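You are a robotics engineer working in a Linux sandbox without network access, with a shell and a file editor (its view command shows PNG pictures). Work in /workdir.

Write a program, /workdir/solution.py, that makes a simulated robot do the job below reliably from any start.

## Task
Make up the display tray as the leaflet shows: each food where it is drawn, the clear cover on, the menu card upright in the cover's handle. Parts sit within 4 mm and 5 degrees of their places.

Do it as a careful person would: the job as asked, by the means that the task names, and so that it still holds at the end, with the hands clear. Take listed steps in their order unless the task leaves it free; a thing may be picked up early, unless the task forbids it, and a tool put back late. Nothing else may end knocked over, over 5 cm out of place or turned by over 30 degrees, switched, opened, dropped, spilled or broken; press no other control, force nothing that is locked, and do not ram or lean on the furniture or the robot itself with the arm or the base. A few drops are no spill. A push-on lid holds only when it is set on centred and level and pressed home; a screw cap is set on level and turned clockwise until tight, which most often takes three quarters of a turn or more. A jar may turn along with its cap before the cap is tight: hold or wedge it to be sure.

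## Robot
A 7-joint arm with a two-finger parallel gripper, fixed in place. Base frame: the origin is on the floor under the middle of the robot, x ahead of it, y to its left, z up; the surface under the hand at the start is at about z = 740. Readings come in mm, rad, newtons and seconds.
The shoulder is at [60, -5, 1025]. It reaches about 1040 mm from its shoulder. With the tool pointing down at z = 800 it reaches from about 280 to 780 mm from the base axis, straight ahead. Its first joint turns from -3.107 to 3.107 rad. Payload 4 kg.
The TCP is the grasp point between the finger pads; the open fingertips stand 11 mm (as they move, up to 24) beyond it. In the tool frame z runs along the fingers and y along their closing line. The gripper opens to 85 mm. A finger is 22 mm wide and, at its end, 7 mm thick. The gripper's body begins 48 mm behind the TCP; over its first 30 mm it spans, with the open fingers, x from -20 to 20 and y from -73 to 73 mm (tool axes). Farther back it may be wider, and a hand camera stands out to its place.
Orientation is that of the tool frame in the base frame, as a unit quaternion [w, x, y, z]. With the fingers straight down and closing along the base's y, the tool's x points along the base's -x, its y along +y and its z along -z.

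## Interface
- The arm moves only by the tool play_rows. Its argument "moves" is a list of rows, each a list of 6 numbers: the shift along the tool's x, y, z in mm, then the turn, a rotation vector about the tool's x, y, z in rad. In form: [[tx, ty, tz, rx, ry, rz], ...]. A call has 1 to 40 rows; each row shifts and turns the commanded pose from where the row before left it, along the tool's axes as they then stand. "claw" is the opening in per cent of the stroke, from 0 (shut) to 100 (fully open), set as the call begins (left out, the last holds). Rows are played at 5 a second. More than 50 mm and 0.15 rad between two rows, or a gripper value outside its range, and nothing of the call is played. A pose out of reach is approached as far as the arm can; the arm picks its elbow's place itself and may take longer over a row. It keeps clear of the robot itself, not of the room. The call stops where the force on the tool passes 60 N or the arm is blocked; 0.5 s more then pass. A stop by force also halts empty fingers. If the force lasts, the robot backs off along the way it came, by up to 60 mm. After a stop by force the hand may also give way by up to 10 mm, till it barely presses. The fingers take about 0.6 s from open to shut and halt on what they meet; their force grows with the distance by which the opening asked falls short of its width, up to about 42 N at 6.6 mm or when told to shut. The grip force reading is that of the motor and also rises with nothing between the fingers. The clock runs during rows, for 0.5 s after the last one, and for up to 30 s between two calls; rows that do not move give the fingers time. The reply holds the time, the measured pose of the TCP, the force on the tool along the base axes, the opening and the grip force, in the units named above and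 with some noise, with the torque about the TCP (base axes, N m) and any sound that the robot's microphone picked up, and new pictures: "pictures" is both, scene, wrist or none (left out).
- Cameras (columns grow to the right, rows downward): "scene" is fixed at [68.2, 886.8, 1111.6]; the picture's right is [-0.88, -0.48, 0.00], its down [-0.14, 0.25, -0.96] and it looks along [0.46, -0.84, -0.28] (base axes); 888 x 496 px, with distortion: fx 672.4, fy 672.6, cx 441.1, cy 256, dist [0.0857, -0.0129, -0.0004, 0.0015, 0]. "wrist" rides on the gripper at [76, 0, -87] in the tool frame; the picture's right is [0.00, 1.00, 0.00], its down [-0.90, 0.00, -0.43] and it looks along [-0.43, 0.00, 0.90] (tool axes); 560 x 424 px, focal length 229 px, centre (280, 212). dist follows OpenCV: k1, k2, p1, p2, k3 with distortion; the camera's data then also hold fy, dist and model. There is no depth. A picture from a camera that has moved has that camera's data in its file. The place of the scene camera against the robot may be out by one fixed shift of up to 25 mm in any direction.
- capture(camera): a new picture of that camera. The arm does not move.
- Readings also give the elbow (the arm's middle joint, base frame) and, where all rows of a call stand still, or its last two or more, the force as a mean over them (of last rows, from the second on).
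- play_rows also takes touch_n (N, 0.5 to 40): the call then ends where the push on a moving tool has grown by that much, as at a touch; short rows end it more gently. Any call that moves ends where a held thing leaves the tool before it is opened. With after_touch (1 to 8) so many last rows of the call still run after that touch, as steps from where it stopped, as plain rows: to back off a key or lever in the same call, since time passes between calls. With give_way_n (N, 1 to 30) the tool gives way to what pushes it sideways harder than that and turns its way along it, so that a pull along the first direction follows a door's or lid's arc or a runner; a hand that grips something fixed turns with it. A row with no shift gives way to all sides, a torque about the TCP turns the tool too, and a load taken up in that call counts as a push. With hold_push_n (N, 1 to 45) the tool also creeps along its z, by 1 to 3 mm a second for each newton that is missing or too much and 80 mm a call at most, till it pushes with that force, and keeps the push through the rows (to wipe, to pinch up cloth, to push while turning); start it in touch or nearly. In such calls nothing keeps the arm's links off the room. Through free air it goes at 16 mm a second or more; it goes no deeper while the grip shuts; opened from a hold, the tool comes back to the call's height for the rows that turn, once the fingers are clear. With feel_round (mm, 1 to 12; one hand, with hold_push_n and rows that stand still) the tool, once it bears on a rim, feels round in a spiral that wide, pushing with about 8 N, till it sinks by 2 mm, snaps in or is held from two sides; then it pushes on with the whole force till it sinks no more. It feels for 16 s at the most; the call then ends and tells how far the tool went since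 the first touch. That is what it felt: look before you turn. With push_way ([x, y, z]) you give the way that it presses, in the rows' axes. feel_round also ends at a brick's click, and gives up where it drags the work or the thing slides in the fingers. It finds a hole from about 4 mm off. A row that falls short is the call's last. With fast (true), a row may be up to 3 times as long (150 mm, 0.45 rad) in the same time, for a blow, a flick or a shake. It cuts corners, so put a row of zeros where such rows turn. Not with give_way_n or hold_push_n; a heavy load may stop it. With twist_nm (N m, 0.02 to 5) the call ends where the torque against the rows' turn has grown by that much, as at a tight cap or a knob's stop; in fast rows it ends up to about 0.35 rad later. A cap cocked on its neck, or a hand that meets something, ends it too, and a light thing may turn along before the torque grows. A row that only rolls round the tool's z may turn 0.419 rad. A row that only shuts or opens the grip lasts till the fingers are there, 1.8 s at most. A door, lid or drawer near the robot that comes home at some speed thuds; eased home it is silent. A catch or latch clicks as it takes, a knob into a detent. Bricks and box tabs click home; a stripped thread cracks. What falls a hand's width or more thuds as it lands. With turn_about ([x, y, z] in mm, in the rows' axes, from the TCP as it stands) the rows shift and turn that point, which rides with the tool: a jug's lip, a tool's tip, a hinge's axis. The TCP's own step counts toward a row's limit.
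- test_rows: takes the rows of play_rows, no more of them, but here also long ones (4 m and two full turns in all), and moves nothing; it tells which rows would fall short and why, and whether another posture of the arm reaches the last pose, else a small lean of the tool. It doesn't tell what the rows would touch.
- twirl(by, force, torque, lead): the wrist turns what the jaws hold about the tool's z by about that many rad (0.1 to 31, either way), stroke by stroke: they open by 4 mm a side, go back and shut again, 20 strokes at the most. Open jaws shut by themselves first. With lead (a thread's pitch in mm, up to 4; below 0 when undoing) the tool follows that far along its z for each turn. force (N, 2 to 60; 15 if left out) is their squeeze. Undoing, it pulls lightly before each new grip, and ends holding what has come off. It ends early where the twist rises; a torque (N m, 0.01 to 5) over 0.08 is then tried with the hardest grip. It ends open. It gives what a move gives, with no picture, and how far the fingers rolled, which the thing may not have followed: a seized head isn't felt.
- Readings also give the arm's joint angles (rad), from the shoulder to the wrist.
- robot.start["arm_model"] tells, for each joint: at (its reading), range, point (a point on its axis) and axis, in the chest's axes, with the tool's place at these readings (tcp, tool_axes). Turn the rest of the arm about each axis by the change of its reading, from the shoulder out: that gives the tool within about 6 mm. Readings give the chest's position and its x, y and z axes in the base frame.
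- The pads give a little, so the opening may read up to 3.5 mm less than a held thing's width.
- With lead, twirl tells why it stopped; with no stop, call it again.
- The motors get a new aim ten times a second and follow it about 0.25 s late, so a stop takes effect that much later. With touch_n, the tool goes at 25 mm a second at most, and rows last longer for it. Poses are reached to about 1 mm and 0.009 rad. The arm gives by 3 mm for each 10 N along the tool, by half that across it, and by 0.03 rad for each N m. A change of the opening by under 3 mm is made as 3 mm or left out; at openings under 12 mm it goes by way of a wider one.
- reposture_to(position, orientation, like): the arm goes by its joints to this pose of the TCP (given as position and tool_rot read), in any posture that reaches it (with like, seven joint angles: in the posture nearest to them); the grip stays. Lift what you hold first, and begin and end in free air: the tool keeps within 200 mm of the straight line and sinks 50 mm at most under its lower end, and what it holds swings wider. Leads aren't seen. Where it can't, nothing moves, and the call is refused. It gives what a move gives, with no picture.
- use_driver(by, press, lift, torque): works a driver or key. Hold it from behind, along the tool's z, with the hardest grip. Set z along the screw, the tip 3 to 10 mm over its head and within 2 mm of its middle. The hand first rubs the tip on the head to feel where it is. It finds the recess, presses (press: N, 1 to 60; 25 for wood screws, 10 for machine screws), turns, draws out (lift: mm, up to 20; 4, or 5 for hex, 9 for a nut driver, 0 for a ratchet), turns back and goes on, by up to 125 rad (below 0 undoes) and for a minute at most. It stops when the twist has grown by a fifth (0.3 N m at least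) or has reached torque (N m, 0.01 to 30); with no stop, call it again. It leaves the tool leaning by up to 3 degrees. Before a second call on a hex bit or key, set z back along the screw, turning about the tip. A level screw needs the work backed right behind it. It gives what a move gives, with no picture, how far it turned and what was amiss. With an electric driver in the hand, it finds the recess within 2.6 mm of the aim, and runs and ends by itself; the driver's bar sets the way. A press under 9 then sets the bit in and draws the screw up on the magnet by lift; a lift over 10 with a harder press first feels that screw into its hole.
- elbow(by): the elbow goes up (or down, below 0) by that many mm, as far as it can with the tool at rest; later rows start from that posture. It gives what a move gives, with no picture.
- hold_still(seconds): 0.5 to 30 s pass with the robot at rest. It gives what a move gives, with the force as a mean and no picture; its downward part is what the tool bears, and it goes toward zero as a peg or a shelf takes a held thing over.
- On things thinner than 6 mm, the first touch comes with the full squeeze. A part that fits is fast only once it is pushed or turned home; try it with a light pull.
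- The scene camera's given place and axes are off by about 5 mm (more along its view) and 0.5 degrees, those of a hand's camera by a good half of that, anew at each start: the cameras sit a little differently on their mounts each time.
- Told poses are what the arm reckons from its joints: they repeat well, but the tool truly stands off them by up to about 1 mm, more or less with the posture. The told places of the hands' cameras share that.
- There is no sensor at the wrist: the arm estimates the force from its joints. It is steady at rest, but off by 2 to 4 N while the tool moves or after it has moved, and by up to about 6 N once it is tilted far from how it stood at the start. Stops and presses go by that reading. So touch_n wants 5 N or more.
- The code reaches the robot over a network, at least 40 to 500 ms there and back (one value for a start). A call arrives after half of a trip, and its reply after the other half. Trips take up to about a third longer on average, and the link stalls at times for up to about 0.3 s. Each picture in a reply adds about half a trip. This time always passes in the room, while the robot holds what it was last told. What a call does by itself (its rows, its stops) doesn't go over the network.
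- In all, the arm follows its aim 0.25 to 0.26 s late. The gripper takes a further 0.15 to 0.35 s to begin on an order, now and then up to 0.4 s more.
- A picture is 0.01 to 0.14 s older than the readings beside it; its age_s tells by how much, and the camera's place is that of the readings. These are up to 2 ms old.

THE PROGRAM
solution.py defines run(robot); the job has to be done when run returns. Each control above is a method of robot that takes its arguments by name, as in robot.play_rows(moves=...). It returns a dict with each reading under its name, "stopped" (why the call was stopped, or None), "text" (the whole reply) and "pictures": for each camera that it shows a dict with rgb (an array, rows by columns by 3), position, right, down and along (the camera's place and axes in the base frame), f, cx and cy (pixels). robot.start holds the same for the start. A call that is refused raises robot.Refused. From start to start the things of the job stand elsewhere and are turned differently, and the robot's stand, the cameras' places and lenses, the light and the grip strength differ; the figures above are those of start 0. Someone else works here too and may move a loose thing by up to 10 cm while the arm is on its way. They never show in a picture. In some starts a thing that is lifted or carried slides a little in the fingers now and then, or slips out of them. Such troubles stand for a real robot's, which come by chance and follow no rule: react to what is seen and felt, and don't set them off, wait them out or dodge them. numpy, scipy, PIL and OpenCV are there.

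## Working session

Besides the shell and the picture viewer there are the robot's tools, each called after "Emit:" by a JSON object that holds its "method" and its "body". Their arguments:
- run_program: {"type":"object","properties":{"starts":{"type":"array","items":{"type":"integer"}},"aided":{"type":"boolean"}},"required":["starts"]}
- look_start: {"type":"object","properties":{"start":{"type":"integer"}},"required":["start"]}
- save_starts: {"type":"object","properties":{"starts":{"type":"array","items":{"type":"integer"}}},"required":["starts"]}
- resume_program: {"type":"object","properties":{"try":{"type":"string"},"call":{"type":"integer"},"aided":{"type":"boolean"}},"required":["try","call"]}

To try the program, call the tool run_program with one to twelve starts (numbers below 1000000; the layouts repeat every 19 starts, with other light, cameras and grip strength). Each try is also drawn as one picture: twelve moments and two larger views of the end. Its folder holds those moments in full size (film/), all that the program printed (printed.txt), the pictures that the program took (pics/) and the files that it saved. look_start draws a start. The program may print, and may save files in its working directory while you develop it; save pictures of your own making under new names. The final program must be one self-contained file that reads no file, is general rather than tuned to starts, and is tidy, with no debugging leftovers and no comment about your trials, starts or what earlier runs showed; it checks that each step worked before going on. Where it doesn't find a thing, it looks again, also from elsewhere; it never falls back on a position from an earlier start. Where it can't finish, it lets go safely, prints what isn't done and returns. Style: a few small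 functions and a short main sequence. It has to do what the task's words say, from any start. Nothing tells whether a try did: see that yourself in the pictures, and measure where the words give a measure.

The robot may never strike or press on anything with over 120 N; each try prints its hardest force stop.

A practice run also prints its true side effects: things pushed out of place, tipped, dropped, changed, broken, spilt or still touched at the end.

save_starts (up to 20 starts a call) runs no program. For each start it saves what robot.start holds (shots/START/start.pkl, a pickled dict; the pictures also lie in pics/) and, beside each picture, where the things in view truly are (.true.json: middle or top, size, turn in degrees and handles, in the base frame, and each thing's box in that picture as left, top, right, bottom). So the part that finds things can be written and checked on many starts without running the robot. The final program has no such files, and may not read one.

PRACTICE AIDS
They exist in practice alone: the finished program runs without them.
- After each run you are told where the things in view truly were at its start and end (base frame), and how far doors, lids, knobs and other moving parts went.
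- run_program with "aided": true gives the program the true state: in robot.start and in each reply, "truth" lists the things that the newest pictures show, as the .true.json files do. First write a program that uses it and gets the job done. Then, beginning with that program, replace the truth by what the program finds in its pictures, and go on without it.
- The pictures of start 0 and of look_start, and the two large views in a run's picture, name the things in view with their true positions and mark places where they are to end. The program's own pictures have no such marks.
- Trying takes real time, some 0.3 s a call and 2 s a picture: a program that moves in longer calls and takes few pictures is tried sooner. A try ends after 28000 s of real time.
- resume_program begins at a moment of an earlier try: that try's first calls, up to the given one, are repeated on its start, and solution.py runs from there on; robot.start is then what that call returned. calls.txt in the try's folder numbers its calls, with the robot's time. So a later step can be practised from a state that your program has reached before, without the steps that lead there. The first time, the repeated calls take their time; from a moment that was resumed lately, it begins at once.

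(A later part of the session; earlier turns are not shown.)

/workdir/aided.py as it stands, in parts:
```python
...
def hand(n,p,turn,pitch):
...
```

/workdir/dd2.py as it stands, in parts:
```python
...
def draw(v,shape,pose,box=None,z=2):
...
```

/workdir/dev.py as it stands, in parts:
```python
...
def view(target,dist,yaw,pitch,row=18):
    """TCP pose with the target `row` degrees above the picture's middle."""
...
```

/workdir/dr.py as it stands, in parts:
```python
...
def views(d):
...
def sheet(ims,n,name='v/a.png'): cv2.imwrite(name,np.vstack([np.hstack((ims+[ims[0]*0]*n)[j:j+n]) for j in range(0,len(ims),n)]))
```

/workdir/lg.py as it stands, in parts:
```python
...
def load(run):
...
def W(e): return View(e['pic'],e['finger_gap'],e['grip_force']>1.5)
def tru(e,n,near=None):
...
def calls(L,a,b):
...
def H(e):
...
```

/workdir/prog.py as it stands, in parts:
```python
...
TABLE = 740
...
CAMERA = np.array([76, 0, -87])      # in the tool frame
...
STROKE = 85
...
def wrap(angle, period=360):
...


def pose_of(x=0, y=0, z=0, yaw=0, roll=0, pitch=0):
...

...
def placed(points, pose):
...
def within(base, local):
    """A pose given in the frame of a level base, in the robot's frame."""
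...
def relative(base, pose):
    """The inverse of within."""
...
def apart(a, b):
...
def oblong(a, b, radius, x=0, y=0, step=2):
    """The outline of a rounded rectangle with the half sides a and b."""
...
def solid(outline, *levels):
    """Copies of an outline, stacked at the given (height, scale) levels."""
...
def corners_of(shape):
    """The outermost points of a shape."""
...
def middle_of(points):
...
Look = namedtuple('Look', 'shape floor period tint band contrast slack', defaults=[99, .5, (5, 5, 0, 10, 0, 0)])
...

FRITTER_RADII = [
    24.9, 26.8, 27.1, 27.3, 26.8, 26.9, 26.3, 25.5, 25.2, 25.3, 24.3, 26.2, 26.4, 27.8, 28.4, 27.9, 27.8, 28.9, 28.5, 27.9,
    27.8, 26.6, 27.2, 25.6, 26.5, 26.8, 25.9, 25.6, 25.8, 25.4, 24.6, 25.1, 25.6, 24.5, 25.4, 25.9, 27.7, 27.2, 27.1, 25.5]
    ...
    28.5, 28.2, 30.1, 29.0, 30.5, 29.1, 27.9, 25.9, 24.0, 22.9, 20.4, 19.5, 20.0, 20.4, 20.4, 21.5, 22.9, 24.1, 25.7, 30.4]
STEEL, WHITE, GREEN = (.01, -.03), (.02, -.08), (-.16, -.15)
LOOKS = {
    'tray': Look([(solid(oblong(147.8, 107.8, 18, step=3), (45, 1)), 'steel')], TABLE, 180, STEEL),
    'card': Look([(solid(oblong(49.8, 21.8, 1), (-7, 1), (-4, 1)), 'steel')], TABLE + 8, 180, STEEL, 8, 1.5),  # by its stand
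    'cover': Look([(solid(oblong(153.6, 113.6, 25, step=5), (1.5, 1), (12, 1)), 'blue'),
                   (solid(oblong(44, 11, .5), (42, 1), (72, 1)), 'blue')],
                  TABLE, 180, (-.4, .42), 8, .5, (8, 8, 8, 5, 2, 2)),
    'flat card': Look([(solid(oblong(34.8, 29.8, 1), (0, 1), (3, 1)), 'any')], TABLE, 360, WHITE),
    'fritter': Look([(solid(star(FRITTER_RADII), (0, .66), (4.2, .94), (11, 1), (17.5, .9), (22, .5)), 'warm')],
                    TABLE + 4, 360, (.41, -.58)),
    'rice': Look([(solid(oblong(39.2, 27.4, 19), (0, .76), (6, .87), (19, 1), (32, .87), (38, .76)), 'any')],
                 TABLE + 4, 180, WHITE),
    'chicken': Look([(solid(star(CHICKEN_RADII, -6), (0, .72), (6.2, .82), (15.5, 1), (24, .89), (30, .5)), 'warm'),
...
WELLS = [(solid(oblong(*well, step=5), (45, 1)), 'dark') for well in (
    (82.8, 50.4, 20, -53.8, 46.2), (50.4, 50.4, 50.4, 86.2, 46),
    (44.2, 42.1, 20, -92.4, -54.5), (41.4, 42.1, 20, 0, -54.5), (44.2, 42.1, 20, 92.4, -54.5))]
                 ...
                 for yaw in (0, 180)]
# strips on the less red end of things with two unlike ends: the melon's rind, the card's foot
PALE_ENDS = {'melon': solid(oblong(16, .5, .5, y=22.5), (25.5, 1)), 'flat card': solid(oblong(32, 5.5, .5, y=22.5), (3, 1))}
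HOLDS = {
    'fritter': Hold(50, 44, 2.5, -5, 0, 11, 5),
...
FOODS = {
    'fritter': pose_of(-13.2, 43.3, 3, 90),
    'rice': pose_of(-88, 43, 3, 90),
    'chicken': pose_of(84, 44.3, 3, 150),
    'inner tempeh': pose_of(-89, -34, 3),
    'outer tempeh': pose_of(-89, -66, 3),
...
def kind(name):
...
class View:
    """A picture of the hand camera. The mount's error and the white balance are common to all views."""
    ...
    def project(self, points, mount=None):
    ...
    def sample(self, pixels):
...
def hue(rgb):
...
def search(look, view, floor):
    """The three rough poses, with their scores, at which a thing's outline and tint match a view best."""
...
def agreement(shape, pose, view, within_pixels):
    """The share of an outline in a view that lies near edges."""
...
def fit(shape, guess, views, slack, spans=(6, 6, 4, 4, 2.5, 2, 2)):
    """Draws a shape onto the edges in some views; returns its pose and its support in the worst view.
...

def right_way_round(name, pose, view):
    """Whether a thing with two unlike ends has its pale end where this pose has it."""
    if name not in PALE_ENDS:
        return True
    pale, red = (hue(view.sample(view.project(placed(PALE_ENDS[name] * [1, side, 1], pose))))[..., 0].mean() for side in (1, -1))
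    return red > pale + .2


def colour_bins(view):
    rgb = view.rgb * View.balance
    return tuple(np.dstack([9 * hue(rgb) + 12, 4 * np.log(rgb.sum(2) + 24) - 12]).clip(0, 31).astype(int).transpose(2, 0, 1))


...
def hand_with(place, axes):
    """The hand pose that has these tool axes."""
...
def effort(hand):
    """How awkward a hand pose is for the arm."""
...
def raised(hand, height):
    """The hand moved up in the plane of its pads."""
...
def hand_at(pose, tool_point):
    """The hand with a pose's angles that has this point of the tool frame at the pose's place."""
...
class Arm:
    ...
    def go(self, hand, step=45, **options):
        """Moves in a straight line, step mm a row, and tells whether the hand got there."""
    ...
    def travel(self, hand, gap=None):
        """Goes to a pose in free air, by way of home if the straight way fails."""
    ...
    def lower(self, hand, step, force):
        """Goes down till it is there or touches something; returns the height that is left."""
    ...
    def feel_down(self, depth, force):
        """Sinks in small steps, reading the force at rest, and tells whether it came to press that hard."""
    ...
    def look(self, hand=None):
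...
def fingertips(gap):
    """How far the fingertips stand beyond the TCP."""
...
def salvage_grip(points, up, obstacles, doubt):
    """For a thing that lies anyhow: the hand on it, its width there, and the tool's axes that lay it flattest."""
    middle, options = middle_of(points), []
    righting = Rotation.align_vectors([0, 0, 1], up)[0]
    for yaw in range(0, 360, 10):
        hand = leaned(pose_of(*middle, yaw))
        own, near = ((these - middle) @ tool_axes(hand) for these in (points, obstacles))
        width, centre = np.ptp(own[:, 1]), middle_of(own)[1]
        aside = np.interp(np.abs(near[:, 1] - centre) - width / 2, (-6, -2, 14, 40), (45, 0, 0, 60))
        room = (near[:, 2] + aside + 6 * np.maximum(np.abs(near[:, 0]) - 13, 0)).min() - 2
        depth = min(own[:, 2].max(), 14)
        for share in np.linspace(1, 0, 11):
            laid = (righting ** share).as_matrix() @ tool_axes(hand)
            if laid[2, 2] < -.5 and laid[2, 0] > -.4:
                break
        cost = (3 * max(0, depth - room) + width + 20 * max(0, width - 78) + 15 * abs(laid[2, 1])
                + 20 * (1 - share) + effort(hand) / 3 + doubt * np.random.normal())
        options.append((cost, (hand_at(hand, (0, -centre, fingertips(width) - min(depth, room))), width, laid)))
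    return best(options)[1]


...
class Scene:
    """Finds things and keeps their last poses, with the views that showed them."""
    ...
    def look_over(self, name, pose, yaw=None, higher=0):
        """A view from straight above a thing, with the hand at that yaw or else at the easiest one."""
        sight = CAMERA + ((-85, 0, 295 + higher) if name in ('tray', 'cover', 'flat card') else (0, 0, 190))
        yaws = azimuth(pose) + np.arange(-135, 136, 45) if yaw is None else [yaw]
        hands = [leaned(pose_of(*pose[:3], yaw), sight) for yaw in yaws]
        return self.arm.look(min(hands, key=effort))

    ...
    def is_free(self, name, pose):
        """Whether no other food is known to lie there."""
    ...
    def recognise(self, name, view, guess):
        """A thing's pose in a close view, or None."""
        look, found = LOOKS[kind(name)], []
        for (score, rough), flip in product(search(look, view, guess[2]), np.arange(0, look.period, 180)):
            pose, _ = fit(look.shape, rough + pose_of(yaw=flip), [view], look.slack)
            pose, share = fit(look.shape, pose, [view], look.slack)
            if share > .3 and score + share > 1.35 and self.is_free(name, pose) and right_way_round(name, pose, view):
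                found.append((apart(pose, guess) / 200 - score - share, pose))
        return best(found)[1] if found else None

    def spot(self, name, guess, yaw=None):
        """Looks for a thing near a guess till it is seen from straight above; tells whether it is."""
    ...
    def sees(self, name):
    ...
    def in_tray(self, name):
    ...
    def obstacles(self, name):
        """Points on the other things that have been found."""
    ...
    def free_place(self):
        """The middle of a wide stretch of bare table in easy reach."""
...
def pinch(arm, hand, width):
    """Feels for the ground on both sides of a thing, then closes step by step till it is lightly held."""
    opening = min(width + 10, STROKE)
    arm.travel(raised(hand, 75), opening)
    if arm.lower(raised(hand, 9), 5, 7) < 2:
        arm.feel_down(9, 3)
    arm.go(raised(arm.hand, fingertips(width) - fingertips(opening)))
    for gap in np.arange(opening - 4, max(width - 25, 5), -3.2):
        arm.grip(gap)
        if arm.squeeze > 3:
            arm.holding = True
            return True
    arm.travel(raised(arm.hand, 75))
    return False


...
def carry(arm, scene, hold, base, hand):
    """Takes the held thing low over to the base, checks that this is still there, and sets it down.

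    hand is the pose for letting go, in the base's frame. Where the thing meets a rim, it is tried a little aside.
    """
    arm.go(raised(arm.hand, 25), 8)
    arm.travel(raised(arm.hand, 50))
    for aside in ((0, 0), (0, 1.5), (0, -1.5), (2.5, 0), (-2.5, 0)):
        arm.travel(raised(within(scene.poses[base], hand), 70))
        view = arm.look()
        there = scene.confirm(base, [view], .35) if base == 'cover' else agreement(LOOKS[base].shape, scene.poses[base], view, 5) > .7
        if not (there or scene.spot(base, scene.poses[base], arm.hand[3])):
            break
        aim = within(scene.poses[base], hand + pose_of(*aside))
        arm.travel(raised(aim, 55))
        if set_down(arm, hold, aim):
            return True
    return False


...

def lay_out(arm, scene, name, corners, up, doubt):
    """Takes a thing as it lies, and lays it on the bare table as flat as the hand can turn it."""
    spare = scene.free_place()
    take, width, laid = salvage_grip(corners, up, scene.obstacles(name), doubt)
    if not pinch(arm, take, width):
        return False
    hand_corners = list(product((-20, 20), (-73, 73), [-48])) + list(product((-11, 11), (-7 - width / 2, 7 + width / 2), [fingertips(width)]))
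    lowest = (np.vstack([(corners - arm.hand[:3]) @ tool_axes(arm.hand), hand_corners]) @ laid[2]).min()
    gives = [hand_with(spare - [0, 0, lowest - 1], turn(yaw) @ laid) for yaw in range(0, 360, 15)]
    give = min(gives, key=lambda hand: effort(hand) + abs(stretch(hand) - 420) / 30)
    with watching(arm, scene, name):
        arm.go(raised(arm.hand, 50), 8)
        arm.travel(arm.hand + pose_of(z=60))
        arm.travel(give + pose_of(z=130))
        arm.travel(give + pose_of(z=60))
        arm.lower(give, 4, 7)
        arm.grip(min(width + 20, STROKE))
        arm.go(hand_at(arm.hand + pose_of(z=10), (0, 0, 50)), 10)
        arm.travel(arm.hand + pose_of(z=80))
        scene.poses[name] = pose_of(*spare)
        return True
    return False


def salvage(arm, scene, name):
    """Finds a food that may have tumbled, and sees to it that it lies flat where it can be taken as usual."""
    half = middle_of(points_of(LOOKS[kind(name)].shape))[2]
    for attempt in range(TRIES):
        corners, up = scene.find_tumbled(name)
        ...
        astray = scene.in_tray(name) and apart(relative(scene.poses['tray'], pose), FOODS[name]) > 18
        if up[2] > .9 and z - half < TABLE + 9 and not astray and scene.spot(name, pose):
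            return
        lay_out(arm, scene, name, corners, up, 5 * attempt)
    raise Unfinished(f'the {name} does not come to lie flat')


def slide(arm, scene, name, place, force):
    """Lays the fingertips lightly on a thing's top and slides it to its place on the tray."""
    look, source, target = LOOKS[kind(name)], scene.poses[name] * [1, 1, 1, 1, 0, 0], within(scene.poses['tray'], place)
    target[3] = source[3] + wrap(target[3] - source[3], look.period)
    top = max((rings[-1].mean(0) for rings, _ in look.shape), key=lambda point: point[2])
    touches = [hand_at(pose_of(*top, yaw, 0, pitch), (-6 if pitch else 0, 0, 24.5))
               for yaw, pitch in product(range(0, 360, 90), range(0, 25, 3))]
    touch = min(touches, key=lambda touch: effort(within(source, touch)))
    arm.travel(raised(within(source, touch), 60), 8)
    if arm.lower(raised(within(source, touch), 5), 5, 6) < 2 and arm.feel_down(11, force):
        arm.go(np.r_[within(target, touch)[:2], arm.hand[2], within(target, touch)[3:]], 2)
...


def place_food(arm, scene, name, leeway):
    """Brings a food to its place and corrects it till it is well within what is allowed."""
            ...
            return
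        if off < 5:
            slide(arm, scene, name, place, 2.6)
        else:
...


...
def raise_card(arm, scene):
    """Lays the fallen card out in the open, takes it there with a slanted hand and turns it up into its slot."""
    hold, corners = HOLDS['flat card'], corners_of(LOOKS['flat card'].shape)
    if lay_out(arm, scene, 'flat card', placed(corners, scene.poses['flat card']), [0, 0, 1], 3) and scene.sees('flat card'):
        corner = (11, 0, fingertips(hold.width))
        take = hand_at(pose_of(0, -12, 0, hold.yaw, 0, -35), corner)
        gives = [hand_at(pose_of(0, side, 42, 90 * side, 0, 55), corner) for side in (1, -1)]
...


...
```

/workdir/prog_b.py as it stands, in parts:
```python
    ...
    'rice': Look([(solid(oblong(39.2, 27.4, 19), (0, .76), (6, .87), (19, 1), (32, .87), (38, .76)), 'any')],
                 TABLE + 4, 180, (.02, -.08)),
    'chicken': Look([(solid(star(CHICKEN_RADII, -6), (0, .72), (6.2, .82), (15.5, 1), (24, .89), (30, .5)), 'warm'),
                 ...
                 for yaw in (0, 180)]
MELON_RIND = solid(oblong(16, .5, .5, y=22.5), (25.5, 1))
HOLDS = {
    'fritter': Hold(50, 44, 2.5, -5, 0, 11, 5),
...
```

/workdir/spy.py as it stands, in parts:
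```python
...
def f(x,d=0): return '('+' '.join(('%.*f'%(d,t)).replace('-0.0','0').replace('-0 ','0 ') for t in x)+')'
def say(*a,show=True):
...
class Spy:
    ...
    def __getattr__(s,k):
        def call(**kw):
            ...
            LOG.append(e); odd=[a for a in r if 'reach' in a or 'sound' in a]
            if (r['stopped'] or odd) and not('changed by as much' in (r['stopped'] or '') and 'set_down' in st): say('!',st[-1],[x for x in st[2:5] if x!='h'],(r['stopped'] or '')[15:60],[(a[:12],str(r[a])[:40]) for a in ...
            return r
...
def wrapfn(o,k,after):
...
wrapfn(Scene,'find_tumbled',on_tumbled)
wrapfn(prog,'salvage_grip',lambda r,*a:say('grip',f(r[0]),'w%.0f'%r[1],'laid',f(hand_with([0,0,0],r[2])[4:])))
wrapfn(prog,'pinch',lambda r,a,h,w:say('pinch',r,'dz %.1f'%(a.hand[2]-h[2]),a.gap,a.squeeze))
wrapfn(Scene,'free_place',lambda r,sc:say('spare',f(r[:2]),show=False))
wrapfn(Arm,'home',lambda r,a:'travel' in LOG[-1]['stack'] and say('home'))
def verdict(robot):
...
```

Emit:
{"method": "run_program", "body": {"starts": [62,63,64,65], "aided": true}}

```text
start 62: the program ran to its end; ended at 813 s after 419 calls; force stops 0; side effects: none; picture: runs/043_start62/film.png
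truly, at the start (base frame, mm): display tray middle [579.0, 43.0, 763.0], turned -86.0 degrees; rice block middle [624.0, 433.0, 763.0], turned -14.0 degrees; vegetable fritter middle [608.0, 353.0, 755.0], turned -84.0 degrees; fried chicken piece middle [585.0, 275.0, 759.0], turned -7.0 degrees; tempeh finger middle [528.0, 477.0, 753.0], turned -16.0 degrees; tempeh finger middle [517.0, 424.0, 753.0], turned -11.0 degrees; corn round middle [500.0, 362.0, 761.0], turned -104.0 degrees; watermelon block middle [485.0, 292.0, 757.0], turned -108.0 degrees; clear tray cover middle [484.0, -294.0, 776.0], turned 111.0 degrees; menu card middle [734.0, 353.0, 778.0], turned -99.0 degrees
truly, at the end (base frame, mm): display tray middle [579.0, 43.0, 763.0], turned -86.0 degrees; rice block middle [662.0, 100.0, 762.0], turned -87.0 degrees; vegetable fritter middle [596.0, 2.0, 754.0], turned -88.0 degrees; fried chicken piece middle [585.0, 275.0, 759.0], turned -7.0 degrees; tempeh finger middle [528.0, 477.0, 753.0], turned -16.0 degrees; tempeh finger middle [517.0, 424.0, 753.0], turned -11.0 degrees; corn round middle [500.0, 362.0, 761.0], turned -104.0 degrees; watermelon block middle [485.0, 292.0, 757.0], turned -108.0 degrees; clear tray cover middle [484.0, -294.0, 776.0], turned 111.0 degrees; menu card middle [734.0, 353.0, 778.0], turned -99.0 degrees; leaflet middle [883.0, -24.0, 873.0], turned -84.0 degrees; card stand middle [735.0, 353.0, 751.0], turned -9.0 degrees; portion pan middle [555.0, 369.0, 746.0], turned -104.0 degrees
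52 DROP rice (655 148)
56 move failed rice 79.6
62 tumbled rice (660 101 769) tilt 30 true (-2 0 17)
74 grip (660 101 807 290 0 0) w56 laid (-27 13)
101 pinch False dz 77.3 32.8 0.1
107 tumbled rice (660 101 769) tilt 25 true (-2 -0 17)
119 grip (660 101 807 110 0 0) w56 laid (22 -12)
146 pinch False dz 77.3 33.2 0.0
152 tumbled rice (660 101 768) tilt 28 true (-2 -0 17)
164 grip (660 101 806 300 0 0) w62 laid (-27 1)
191 pinch False dz 77.7 39.2 0.1
197 tumbled rice (660 102 767) tilt 16 true (-2 -1 16)
209 grip (660 102 806 100 0 0) w59 laid (8 -13)
236 pinch False dz 77.5 37.2 0.0
242 tumbled rice (662 100 763) tilt 8 true (-0 -0 0)
254 grip (662 100 805 260 0 0) w63 laid (-8 3)
281 pinch False dz 77.7 40.4 0.1
287 tumbled rice (662 101 762) tilt 10 true (-0 -1 0)
299 grip (662 101 803 120 0 0) w71 laid (9 4)
326 pinch False dz 78.3 48.8 0.1
332 tumbled rice (663 100 762) tilt 9 true (-1 -0 0)
344 grip (663 100 803 300 0 0) w71 laid (-8 -3)
371 pinch False dz 78.3 48.8 0.0
377 tumbled rice (662 100 763) tilt 6 true (-0 -0 0)
389 grip (662 100 807 90 0 0) w56 laid (6 -1)
416 pinch False dz 77.3 34.0 0.1
Not done: the rice does not come to lie flat.
417 END 92.95: fri 1.5/2, ric 94.1/1, chi 295.1/19, inn 371.8/15, out 341.8/15, mel 204.3/112, cor 278.5/8, cov 352.1/17, car 357.3/77/t2

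start 63: the program ran to its end; ended at 945 s after 477 calls; force stops 0; side effects: none; picture: runs/043_start63/film.png
truly, at the start (base frame, mm): display tray middle [655.0, 158.0, 763.0], turned -94.0 degrees; rice block middle [591.0, 548.0, 763.0], turned 16.0 degrees; vegetable fritter middle [617.0, 471.0, 755.0], turned -54.0 degrees; fried chicken piece middle [635.0, 391.0, 759.0], turned 23.0 degrees; tempeh finger middle [486.0, 539.0, 753.0], turned 14.0 degrees; tempeh finger middle [502.0, 487.0, 753.0], turned 19.0 degrees; corn round middle [518.0, 425.0, 761.0], turned -74.0 degrees; watermelon block middle [540.0, 357.0, 757.0], turned -78.0 degrees; clear tray cover middle [682.0, -292.0, 776.0], turned -73.0 degrees; menu card middle [759.0, 345.0, 778.0], turned -98.0 degrees; portion pan middle [563.0, 459.0, 746.0], turned -74.0 degrees
truly, at the end (base frame, mm): display tray middle [655.0, 158.0, 763.0], turned -94.0 degrees; rice block middle [741.0, 110.0, 762.0], turned 86.0 degrees; vegetable fritter middle [665.0, 114.0, 754.0], turned -94.0 degrees; fried chicken piece middle [569.0, 121.0, 758.0], turned -33.0 degrees; tempeh finger middle [486.0, 539.0, 753.0], turned 14.0 degrees; tempeh finger middle [740.0, 216.0, 753.0], turned -3.0 degrees; corn round middle [518.0, 425.0, 761.0], turned -74.0 degrees; watermelon block middle [540.0, 357.0, 757.0], turned -78.0 degrees; clear tray cover middle [682.0, -292.0, 776.0], turned -73.0 degrees; menu card middle [759.0, 345.0, 778.0], turned -98.0 degrees; card stand middle [760.0, 345.0, 751.0], turned -8.0 degrees; leaflet middle [929.0, 90.0, 873.0], turned -90.0 degrees; portion pan middle [563.0, 459.0, 746.0], turned -74.0 degrees
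111 DROP inner tempeh (694 262)
115 move failed inner tempeh 52.8
121 tumbled inner tempeh (736 216 762) tilt 39 true (-1 0 37)
133 grip (736 216 798 0 0 0) w26 laid (-9 38)
159 pinch False dz 75.8 5.7 0.1
165 tumbled inner tempeh (741 216 753) tilt 2 true (-1 -0 0)
177 grip (741 216 801 0 0 0) w28 laid (-2 1)
204 pinch False dz 75.9 4.9 0.1
210 tumbled inner tempeh (741 216 753) tilt 2 true (-1 -0 0)
222 grip (741 216 801 180 0 0) w28 laid (2 0)
249 pinch False dz 75.9 5.7 0.1
255 tumbled inner tempeh (741 216 752) tilt 2 true (-1 -0 0)
267 grip (741 216 802 0 0 0) w28 laid (-2 1)
294 pinch False dz 75.9 5.7 0.1
300 tumbled inner tempeh (741 216 753) tilt 3 true (-1 -0 0)
312 grip (741 216 802 180 0 0) w28 laid (3 -2)
339 pinch False dz 75.9 6.1 0.0
345 tumbled inner tempeh (741 216 753) tilt 3 true (-1 -0 0)
357 grip (741 216 807 300 0 0) w58 laid (-1 3)
384 pinch False dz 77.4 35.7 0.0
390 tumbled inner tempeh (741 216 753) tilt 2 true (-1 -0 0)
402 grip (741 216 806 350 0 0) w32 laid (-2 1)
429 pinch False dz 76.0 9.1 0.0
435 tumbled inner tempeh (741 216 752) tilt 3 true (-1 -0 0)
447 grip (741 216 801 0 0 0) w28 laid (-3 0)
474 pinch False dz 75.9 5.3 0.0
Not done: the inner tempeh does not come to lie flat.
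475 END 113.08: fri 0.2/0, ric 1.6/0, chi 1.6/1, inn 30.9/1, out 8.5/1, mel 145.0/74, cor 257.8/6, cov 452.3/21, car 231.0/86/t2

start 64: the program ran to its end; ended at 1185 s after 599 calls; force stops 0; side effects: none; picture: runs/043_start64/film.png
truly, at the start (base frame, mm): display tray middle [681.0, -112.0, 763.0], turned -176.0 degrees; rice block middle [622.0, 304.0, 763.0], turned 7.0 degrees; vegetable fritter middle [635.0, 223.0, 755.0], turned -63.0 degrees; fried chicken piece middle [641.0, 142.0, 759.0], turned 14.0 degrees; tempeh finger middle [516.0, 311.0, 753.0], turned 5.0 degrees; tempeh finger middle [525.0, 257.0, 753.0], turned 10.0 degrees; corn round middle [531.0, 194.0, 761.0], turned -83.0 degrees; watermelon block middle [542.0, 122.0, 757.0], turned -87.0 degrees; clear tray cover middle [569.0, -470.0, 776.0], turned 93.0 degrees; menu card middle [750.0, 177.0, 778.0], turned -105.0 degrees
truly, at the end (base frame, mm): display tray middle [683.0, -112.0, 763.0], turned -176.0 degrees; rice block middle [647.0, -203.0, 762.0], turned 4.0 degrees; vegetable fritter middle [642.0, -128.0, 754.0], turned -176.0 degrees; fried chicken piece middle [634.0, -31.0, 758.0], turned -114.0 degrees; tempeh finger middle [723.0, -198.0, 753.0], turned -86.0 degrees; tempeh finger middle [754.0, -194.0, 753.0], turned -86.0 degrees; corn round middle [743.0, -95.0, 765.0], turned -146.0 degrees; watermelon block middle [727.0, -20.0, 756.0], turned -86.0 degrees; clear tray cover middle [569.0, -470.0, 776.0], turned 93.0 degrees; menu card middle [750.0, 177.0, 778.0], turned -105.0 degrees; leaflet middle [919.0, -214.0, 873.0], turned -88.0 degrees; card stand middle [751.0, 176.0, 751.0], turned -15.0 degrees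; portion pan middle [580.0, 220.0, 746.0], turned -83.0 degrees
28 ! place_food:fritter ['pick_up:fritter', 'move:fritter'] 8: the held thing left the tool; the commande [] (636 223 770) 45.1
75 no tray at (682 -111)
83 move failed chicken 48.8
89 tumbled chicken (643 139 760) tilt 7 true (-2 3 0)
103 no tray at (682 -112)
111 move failed chicken 48.8
117 tumbled chicken (643 140 759) tilt 4 true (-2 3 0)
232 DROP corn (690 -42)
236 move failed corn 72.9
242 tumbled corn (746 -95 769) tilt 81 true (-3 -1 90)
254 grip (746 -95 809 310 0 0) w47 laid (-3 57)
281 pinch False dz 76.8 24.8 0.0
287 tumbled corn (744 -95 767) tilt 90 true (-1 -1 90)
299 grip (744 -95 810 210 0 0) w34 laid (-53 7)
326 pinch False dz 76.2 10.7 0.1
332 tumbled corn (745 -97 768) tilt 85 true (-2 1 90)
344 grip (745 -97 809 300 0 0) w47 laid (4 60)
371 pinch False dz 76.8 24.1 0.1
377 tumbled corn (744 -97 767) tilt 86 true (-1 1 90)
389 grip (745 -97 810 210 0 0) w35 laid (51 -6)
416 pinch False dz 76.2 11.8 0.0
422 tumbled corn (744 -97 767) tilt 86 true (-1 1 90)
434 grip (745 -97 810 210 0 0) w35 laid (60 -9)
461 pinch False dz 76.2 12.9 0.1
467 tumbled corn (744 -95 767) tilt 89 true (-1 -1 90)
479 grip (744 -95 810 30 0 0) w34 laid (53 -6)
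506 pinch False dz 76.2 10.7 0.0
512 tumbled corn (744 -96 767) tilt 86 true (-1 1 90)
524 grip (745 -97 810 220 0 0) w36 laid (60 9)
551 pinch False dz 76.2 12.9 0.1
557 tumbled corn (744 -96 767) tilt 86 true (-1 1 90)
569 grip (744 -97 809 60 0 0) w47 laid (-45 -28)
596 pinch False dz 76.8 24.1 0.1
Not done: the corn does not come to lie flat.
597 END 94.38: fri 1.3/0, ric 0.8/0, chi 1.1/2, inn 0.4/0, out 2.4/0, mel 0.7/0, cor 16.2/4/t90, cov 377.5/89, car 309.2/19/t2

start 65: the program ran to its end; ended at 2106 s after 942 calls; force stops 0; side effects: none; picture: runs/043_start65/film.png
truly, at the start (base frame, mm): display tray middle [540.0, 45.0, 763.0], turned 68.0 degrees; rice block middle [585.0, 510.0, 763.0], turned 2.0 degrees; vegetable fritter middle [592.0, 429.0, 755.0], turned -68.0 degrees; fried chicken piece middle [591.0, 347.0, 759.0], turned 9.0 degrees; tempeh finger middle [480.0, 526.0, 753.0], turned 0.0 degrees; tempeh finger middle [484.0, 472.0, 753.0], turned 5.0 degrees; corn round middle [485.0, 408.0, 761.0], turned -88.0 degrees; watermelon block middle [490.0, 336.0, 757.0], turned -92.0 degrees; clear tray cover middle [650.0, -312.0, 776.0], turned 80.0 degrees; menu card middle [704.0, 389.0, 778.0], turned -116.0 degrees; portion pan middle [536.0, 430.0, 746.0], turned -88.0 degrees; card stand middle [705.0, 389.0, 751.0], turned -26.0 degrees
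truly, at the end (base frame, mm): display tray middle [519.0, 46.0, 763.0], turned 68.0 degrees; rice block middle [454.0, 119.0, 762.0], turned 68.0 degrees; vegetable fritter middle [522.0, 91.0, 754.0], turned 68.0 degrees; fried chicken piece middle [612.0, 55.0, 758.0], turned 127.0 degrees; tempeh finger middle [423.0, 46.0, 753.0], turned -22.0 degrees; tempeh finger middle [414.0, 18.0, 753.0], turned -22.0 degrees; corn round middle [499.0, -2.0, 760.0], turned -85.0 degrees; watermelon block middle [583.0, -34.0, 756.0], turned 158.0 degrees; clear tray cover middle [517.0, 44.0, 813.0], turned 68.0 degrees; menu card middle [538.0, 89.0, 819.0], turned 160.0 degrees; portion pan middle [536.0, 430.0, 746.0], turned -88.0 degrees; card stand middle [706.0, 388.0, 751.0], turned -27.0 degrees; leaflet middle [897.0, 61.0, 873.0], turned -91.0 degrees
umbled chicken (642 63 766) tilt 28 true (-6 2 30)
117 grip (637 58 788 320 0 0) w46 laid (-16 24)
137 ! place_food:chicken ['pinch', 'lay_out:chicken'] 8: the held thing left the tool; the commande [] (637 59 790) 43.9
137 pinch True dz 2.1 43.9 4.6
138 ! place_food:chicken ['go', 'lay_out:chicken', 'salvage:chicken'] 3: the held thing left the tool; the commande [] (637 59 808) 42.1
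147 tumbled chicken (640 63 766) tilt 21 true (-6 1 26)
159 grip (636 58 790 140 0 0) w47 laid (6 -20)
180 ! place_food:chicken ['pinch', 'lay_out:chicken'] 8: the held thing left the tool; the commande [] (636 58 792) 42.1
180 pinch True dz 2.3 42.1 3.6
181 ! place_food:chicken ['go', 'lay_out:chicken', 'salvage:chicken'] 3: the held thing left the tool; the commande [] (637 58 811) 40.3
190 tumbled chicken (639 62 764) tilt 20 true (-5 1 22)
202 grip (637 60 789 310 0 0) w46 laid (11 17)
223 pinch True dz 1.8 40.0 3.9
224 ! place_food:chicken ['go', 'lay_out:chicken', 'salvage:chicken'] 3: the held thing left the tool; the commande [] (637 60 810) 38.5
233 tumbled chicken (639 61 764) tilt 16 true (-5 2 20)
245 grip (636 56 785 330 0 0) w48 laid (4 15)
266 pinch True dz 1.9 43.9 8.6
271 ! place_food:chicken ['go', 'lower', 'lay_out:chicken'] 16: the force on the tool changed by as much  [] (310 470 783) 42.9
280 tumbled chicken (304 478 756) tilt 7 true (-4 -4 0)
383 DROP melon (597 -16)
387 move failed melon 67.1
393 tumbled melon (606 -48 757) tilt 4 true (-1 1 0)
395 melon (5.5 -8.8 -1.6) true (5.9 -7.7 -2.0 0.0)
503 DROP card (561 92)
507 move failed card 30.7
513 card None true (1.9 51.4 -18.0 90.0)
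531 survey 480
549 survey 390
558 home
561 no card at (549 68)
573 survey 480
583 move failed card 34.8
591 card None true (2.6 49.6 -18.0 90.0)
609 survey 480
627 survey 390
643 move failed card 34.8
649 card None true (2.6 49.6 -18.0 90.0)
667 survey 480
685 survey 390
701 move failed card 34.8
707 card None true (2.6 49.6 -18.0 90.0)
725 survey 480
743 survey 390
759 move failed card 34.8
765 card None true (2.6 49.6 -18.0 90.0)
783 survey 480
801 survey 390
817 move failed card 34.8
823 card None true (2.6 49.6 -18.0 90.0)
841 survey 480
859 survey 390
875 move failed card 34.8
881 card None true (2.6 49.6 -18.0 90.0)
899 survey 480
917 survey 390
933 move failed card 34.8
939 card None true (2.6 49.6 -18.0 90.0)
Not done: the card is not in the handle.
940 END 18.00: fri 1.0/0, ric 0.5/0, chi 1.6/1, inn 2.0/0, out 2.2/0, mel 0.9/0, cor 1.1/1, cov 2.8/0, car 50.3/2/t90
```

```bash
cd /workdir && head -c 1500 runs/043_start65/notes.txt | grep -v plan | cut -c1-150; cat > t30.py <<'E'
from dr import *
L=load('043_start64'); ims=[]
for i in range(66,76):
    e=L[i-1]
    if 'pic' in e:
        v=View(e['pic'],e['finger_gap'],True); T=e['poses']['tray']; look=LOOKS['tray']; print(i,e['stack'][-4:],H(e),agreement(look.shape,T,v,5),agreement(look.shape,T,v,2),fit(look.shape,T,[v],look.slack)[1],[(round(s,2),round(apart(r,T))) for s,r in search(look,v,740)])
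        ims.append(draw(v,look.shape,T,None,1))
L=load('043_start65'); look=LOOKS['flat card']
for i in range(513,520):
    e=L[i-1]
    if 'pic' in e and len(ims)<4 and i>513:
        v=W(e); t=tru(e,'card'); print(i,e['stack'][-4:],t,[(round(s,2),round(apart(r,t))) for s,r in search(look,v,817)])
        p,sh=fit(look.shape,t,[v],look.slack); print(sh,p,right_way_round('flat card',p,v),right_way_round('flat card',p+pose_of(yaw=180),v)); ims.append(draw(v,look.shape,p,None,1))
sheet(ims[:3],3)
E
python3 t30.py
```

```text
12 survey 480
20 mount (-1.1 -0.9 2.1 0.1 0.2 0.1)
20 find tray (1.2 0.2 0.0 -0.7) 
22 find fritter (0.4 0.5 0.0 0.1) 
32 DROP fritter (550 122)
36 find tray (1.2 0.1 0.0 -0.6) 
36 move failed fritter 72.3
42 tumbled fritter (539 93 755) tilt 6 true (-1 1 0)
44 find fritter (0.2 -1.6 1.0 -0.6) 
44 fritter (-7.3 1.5 -14.1) true (-7.0 1.4 -14.0 0.0)
63 find fritter (-0.5 -1.5 0.0 -1.0) 
63 fritter (0.2 -0.1 -0.2) true (0.1 -0.1 0.0 0.0)
65 find rice (0.4 -0.1 0.0 -0.1) 
83 find rice (0.2 -0.9 0.0 -0.5) 
83 rice (-0.1 0.6 0.1) true (1.3 0.7 0.0 0.0)
85 find chicken (0.8 -0.1 0.0 0.6) 
95 DROP chicken (634 78)
99 find tray (1.4 0.1 0.0 -0.5) 
99 move failed chicken 73.3
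105 tumbled chicken (642 63 766) tilt 28 true (-6 2 30)
117 survey 390
117 spare (350 -210)
117 grip (637 58 788 320 0 0) w46 laid (-16 24)
137 ! place_food:chicken ['pinch', 'lay_out:chicken'] 8: the held thing left the tool; the commande [] (637 59 790) 43.9
137 pinch True dz 2.1 43.9 4.6
138 ! place_food:chicken ['go', 'lay_out:chicken', 'salvage:chicken'] 3: the held thing left the tool; the commande [] (637 59 808) 42.1
147 tumbled chicken (640 63 766) tilt 21 true (-6 1 26)
159 survey 390
159 spare (310 470)
159 grip (636 58 790 140 0 0) w47 laid (6 -20)
180 ! place_food:chicken ['pinch', 'lay_out:chicken'] 8: the held thing left the tool; the commande [] (636 58 792) 42.1
180 pinch True dz 2.3 42.1 3.6
181 ! place_food:chicken ['
73 ['move:chicken', 'deliver:chicken', 'carry', 'look'] [ 635.6   -24.    840.4  -117.84   -0.2    -0.12] 0.6632653061224489 0.6122448979591837 0.59370231127792 [(0.33, 117), (0.32, 44), (0.25, 153)]
75 ['h', 'spot:tray', 'look_over:tray', 'look'] [ 678.7  -118.2   948.   -118.31   -0.1    -0.06] 0.9009009009009009 0.7747747747747747 0.5322781740937248 [(0.73, 5), (0.55, 163), (0.45, 144)]
515 ['h', 'spot:flat card', 'look_over:flat card', 'look'] [559.  90. 817. 160.   0.   0.] [(1.11, 76), (1.04, 15), (0.97, 199)]
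0.7446021681388206 [559.71  90.22 817.   159.96   0.     0.  ] False True
517 ['h', 'spot:flat card', 'look_over:flat card', 'look'] [559.  90. 817. 160.   0.   0.] [(1.28, 15), (1.12, 78), (1.05, 210)]
0.6618849194287703 [559.77  90.11 817.   159.43   0.     0.  ] False True
```

View /workdir/v/a.png

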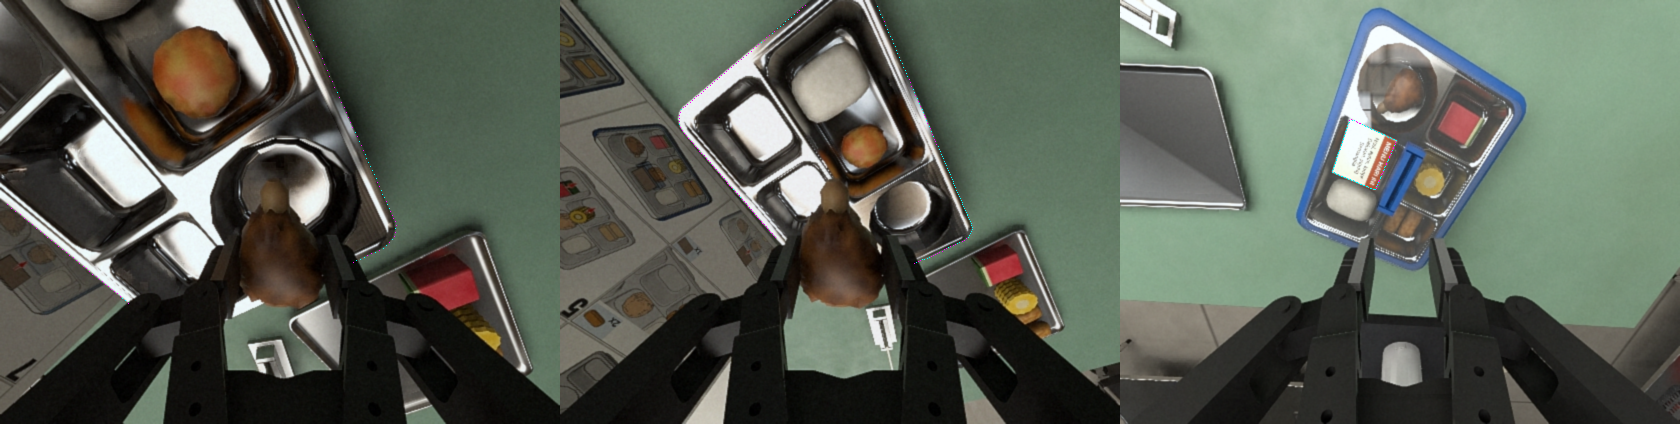

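```bash
cd /workdir && python3 - <<'E'
s=open('prog.py').read()
def rep(a,b,n=1):
    global s
    assert s.count(a)==n,(s.count(a),a)
    s=s.replace(a,b)
def between(a,b,new):
    global s
    i=s.index(a); j=s.index(b,i); s=s[:i]+new+s[j:]
between("    'flat card': Look(","    'fritter': Look(","""    'flat card': Look([(solid(oblong(34.3, 7.5, .5), (3, 1)), 'warm'),       # its origin is under the heading
                       (solid(oblong(34.8, 29.8, 1, y=22.5), (0, 1), (3, 1)), 'any')], TABLE, 360, (.6, -.25)),
""")
rep("STEEL, WHITE, GREEN = (.01, -.03), (.02, -.08), (-.16, -.15)","STEEL, GREEN = (.01, -.03), (-.16, -.15)")
rep("TABLE + 4, 180, WHITE)","TABLE + 4, 180, (.02, -.08))")
between("# strips on the less red","HOLDS = {","MELON_RIND = solid(oblong(16, .5, .5, y=22.5), (25.5, 1))\n")
between("def right_way_round(","def colour_bins(",'''def right_way_round(name, pose, view):
    """Tells the melon's two ends apart: the one with the rind is less red."""
    rind, flesh = (hue(view.sample(view.project(placed(MELON_RIND * [1, side, 1], pose))))[..., 0].mean() for side in (1, -1))
    return name != 'melon' or flesh > rind


''')
rep("take = hand_at(pose_of(0, -12, 0, hold.yaw, 0, -35), corner)","take = hand_at(pose_of(0, 10.5, 0, hold.yaw, 0, -35), corner)")
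rep("scene.poses[base], view, 5) > .7","scene.poses[base], view, 5) > .55")
rep("""            if share > .3 and score + share > 1.35 and self.is_free(name, pose) and right_way_round(name, pose, view):
""","""            likely = share > .3 and score + share > (1 if name == 'tray' else 1.35)
            if likely and self.is_free(name, pose) and right_way_round(name, pose, view):
""")
rep("(-6, -2, 14, 40)","(-6, -2, 12.5, 40)")
rep("opening = min(width + 10, STROKE)","opening = min(width + 9, STROKE)")
rep("if arm.squeeze > 3:","if arm.squeeze > 4.5:")
rep('''    """For a thing that lies anyhow: the hand on it, its width there, and the tool's axes that lay it flattest."""''',
    '''    """How to take a thing that lies anyhow, with that much chance in the choice."""''')
rep("(hand_at(hand, (0, -centre, fingertips(width) - min(depth, room))), width, laid)))","Grasp(hand_at(hand, (0, -centre, fingertips(width) - min(depth, room))), width, room, laid)))")
rep("""
FRITTER_RADII = [""","""# the hand on a fallen thing, the width there, how far the fingertips can get past its middle, and the
# tool's axes that lay it flattest
Grasp = namedtuple('Grasp', 'hand width room laid')

FRITTER_RADII = [""")
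rep('''def lay_out(arm, scene, name, corners, up, doubt):''','''def lay_out(arm, scene, name, corners, grasp):''')
rep('''    spare = scene.free_place()
    take, width, laid = salvage_grip(corners, up, scene.obstacles(name), doubt)
''','''    spare, (take, width, _, laid) = scene.free_place(), grasp
''')
rep('''> 18
        if up[2] > .9 and z - half < TABLE + 9 and not astray and scene.spot(name, pose):
            return
        lay_out(arm, scene, name, corners, up, 5 * attempt)
''','''> 22
        if up[2] > .9 and z - half < TABLE + 9 and not astray and scene.spot(name, pose):
            return
        grasp = salvage_grip(corners, up, scene.obstacles(name), 2 * attempt)
        if scene.in_tray(name) and grasp.room < (-5 if attempt % 2 else 2):
            well = min((placed(middle_of(rings[0]), scene.poses['tray']) for rings, _ in WELLS), key=lambda well: apart(well, pose))
            top = pose_of(x, y, corners[:, 2].max())
            drag(arm, top, top + pose_of(*(well - top[:3])[:2] * min(1, 25 / apart(well, top))), 22, 2.6)
        else:
            lay_out(arm, scene, name, corners, grasp)
''')
rep('''    if lay_out(arm, scene, 'flat card', placed(corners, scene.poses['flat card']), [0, 0, 1], 3) and scene.sees('flat card'):
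''','''    grasp = salvage_grip(corners, [0, 0, 1], scene.obstacles('flat card'), 3)
    if lay_out(arm, scene, 'flat card', corners, grasp) and scene.sees('flat card'):
''')
rep("corners_of(LOOKS['flat card'].shape)\n","placed(corners_of(LOOKS['flat card'].shape), scene.poses['flat card'])\n")
between("def slide(","def place_food(",'''def slide(arm, scene, name, place, force):
    """Slides a thing the last bit of the way to its place on the tray."""
    look, source, target = LOOKS[kind(name)], scene.poses[name] * [1, 1, 1, 1, 0, 0], within(scene.poses['tray'], place)
    target[3] = source[3] + wrap(target[3] - source[3], look.period)
    top = pose_of(*max((rings[-1].mean(0) for rings, _ in look.shape), key=lambda point: point[2]))
    if drag(arm, within(source, top), within(target, top), 11, force):
        scene.poses[name] = target


''')
rep('''def lay_out(''','''def drag(arm, source, target, depth, force):
    """Lays the fingertips lightly on a point of a thing's top and draws it along; tells whether they met it."""
    touches = [hand_at(pose_of(0, 0, 0, yaw, 0, pitch), (-6 if pitch else 0, 0, 24.5))
               for yaw, pitch in product(range(0, 360, 90), range(0, 25, 3))]
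    touch = min(touches, key=lambda touch: effort(within(source, touch)))
    arm.travel(raised(within(source, touch), 60), 8)
    met = arm.lower(raised(within(source, touch), 5), 5, 6) < 2 and arm.feel_down(depth, force)
    if met:
        arm.go(np.r_[within(target, touch)[:2], arm.hand[2], within(target, touch)[3:]], 2)
    arm.go(raised(arm.hand, 60), 15)
    return met


def lay_out(''')
rep("        if off < 5:\n","        if off < 6:\n")
open('prog.py','w').write(s)
s=open('spy.py').read()
rep("f(hand_with([0,0,0],r[2])[4:])))","f(hand_with([0,0,0],r[3])[4:]),'room %.0f'%r[2]))")
rep("f(r[0]),'w%.0f'%r[1]","f(r[0][3:]),'w%.0f'%r[1]")
rep("or odd) and not(","or odd) and 'pinch' not in st and not(")
rep("wrapfn(Arm,'home'","wrapfn(prog,'drag',lambda r,a,s,t,d,*x:d>11 and say('nudge',r,f((t-s)[:2])))\nwrapfn(Arm,'home'")
open('spy.py','w').write(s)
E
cat > t29.py <<'E'
from dr import *
D=pickle.load(open('drops.pkl','rb')); look=LOOKS['flat card']; C=[]
for i,d in enumerate(D):
    if d['name']=='card': V=views(d); C.append((i,V[5],pose_of(*d['raw']['centre'][:2],d['raw']['foot_top_z'][0],d['raw']['yaw']),View.mount,View.balance))
L=load('043_start65'); C+=[(i,W(L[i-1]),tru(L[i-1],'card'),View.mount,View.balance) for i in (515,517)]
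for i,v,t,View.mount,View.balance in C:
    out=[]
    for s,r in search(look,v,t[2]):
        out.append('%.2f'%s+'@%.0f'%apart(r,t)+str([round(fit(look.shape,fit(look.shape,r+pose_of(yaw=y),[v],look.slack)[0],[v],look.slack)[1],2).item() for y in (0,180)]))
    p=Scene(None).recognise('flat card',v,t); print(i,*out,None if p is None else relative(t,within(p,pose_of(y=22.5)))[[0,1,3]])
T=[(i,tru(e,'tray')) for i,e in enumerate(L,1) if tru(e,'tray') is not None]
print([(j,b[:2]) for (i,a),(j,b) in zip(T,T[1:]) if apart(a,b)>1.5])
E
python3 t29.py
```

```text
6 0.98@23[0.87, 0.38] 0.48@21[0.26, 0.74] 0.48@36[0.14, 0.19] [ -0.82  -0.21 180.14]
14 1.09@22[0.41, 0.81] 0.55@36[0.08, 0.12] 0.54@36[0.15, 0.21] [  0.49  -0.73 539.33]
22 1.06@21[0.31, 0.86] 0.56@36[0.14, 0.15] 0.50@90[0.18, 0.16] [ -0.67   1.04 361.12]
29 1.07@22[0.39, 0.9] 0.63@162[0.42, 0.17] 0.56@36[0.19, 0.09] [  0.48  -0.65 179.97]
37 0.83@22[0.34, 0.82] 0.60@158[0.49, 0.21] 0.49@69[0.2, 0.17] [  1.18   0.85 360.38]
45 0.61@27[0.52, 0.37] 0.58@136[0.24, 0.27] 0.56@103[0.21, 0.46] None
51 1.00@21[0.29, 0.88] 0.56@35[0.21, 0.11] 0.53@68[0.12, 0.18] [  0.24   0.71 359.7 ]
58 1.03@24[0.47, 0.93] 0.65@108[0.17, 0.26] 0.54@85[0.24, 0.11] [  1.51  -0.29 360.39]
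66 1.04@22[0.41, 0.83] 0.49@36[0.4, 0.26] 0.48@36[0.29, 0.26] [ -0.41  -0.6  179.86]
515 1.29@22[0.27, 0.78] 0.60@36[0.3, 0.13] 0.59@60[0.35, 0.26] [ -0.58  -0.49 179.83]
517 1.39@22[0.81, 0.27] 0.65@36[0.42, 0.22] 0.61@37[0.24, 0.17] [ -0.71  -0.44 179.27]
[(371, array([539.,  43.])), (561, array([519.,  46.]))]
```

```bash
cd /workdir && python3 - <<'E'
from lg import *
L=load('043_start65'); calls(L,555,561)
s=open('prog.py').read()
def rep(a,b,n=1):
    global s
    assert s.count(a)==n,(s.count(a),a)
    s=s.replace(a,b)
rep("""        sight = CAMERA + ((-85, 0, 295 + higher) if name in ('tray', 'cover', 'flat card') else (0, 0, 190))
""","""        sight = CAMERA + ((0, 0, 190) if name in FOODS else (0, 0, 235) if name == 'card' else (-85, 0, 295 + higher))
""")
open('prog.py','w').write(s)
E
```

```text
555 1188 capt ind_flat_card>sees><genexpr>>spot>look_over>look [594.  84. 948.] 30.7 0.0 [ 0. -1. -0.] 
556 1193 play ><genexpr>>spot>look_over>look>travel>go>go>play [481.  57. 865.] 37.2 9.5 [ 7. -3. 26.] 
557 1195 play expr>>spot>look_over>look>travel>home>go>go>play [477.  58. 966.] 30.4 0.0 [ 2. -1. -1.] 
558 1198 repo d>sees><genexpr>>spot>look_over>look>travel>home [ 450.    0. 1080.] 30.4 0.0 [ 2. -0. -2.] 
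559 1200 play ><genexpr>>spot>look_over>look>travel>go>go>play [474.  58. 950.] 30.4 0.1 [ 1. -0.  0.] 
560 1204 play ><genexpr>>spot>look_over>look>travel>go>go>play [474.  58. 851.] 30.4 0.0 [ 2. -0.  2.] 
561 1204 capt ace_card>find>sees><genexpr>>spot>look_over>look [474.  58. 851.] 30.4 0.0 [ 2. -0.  2.] 
```

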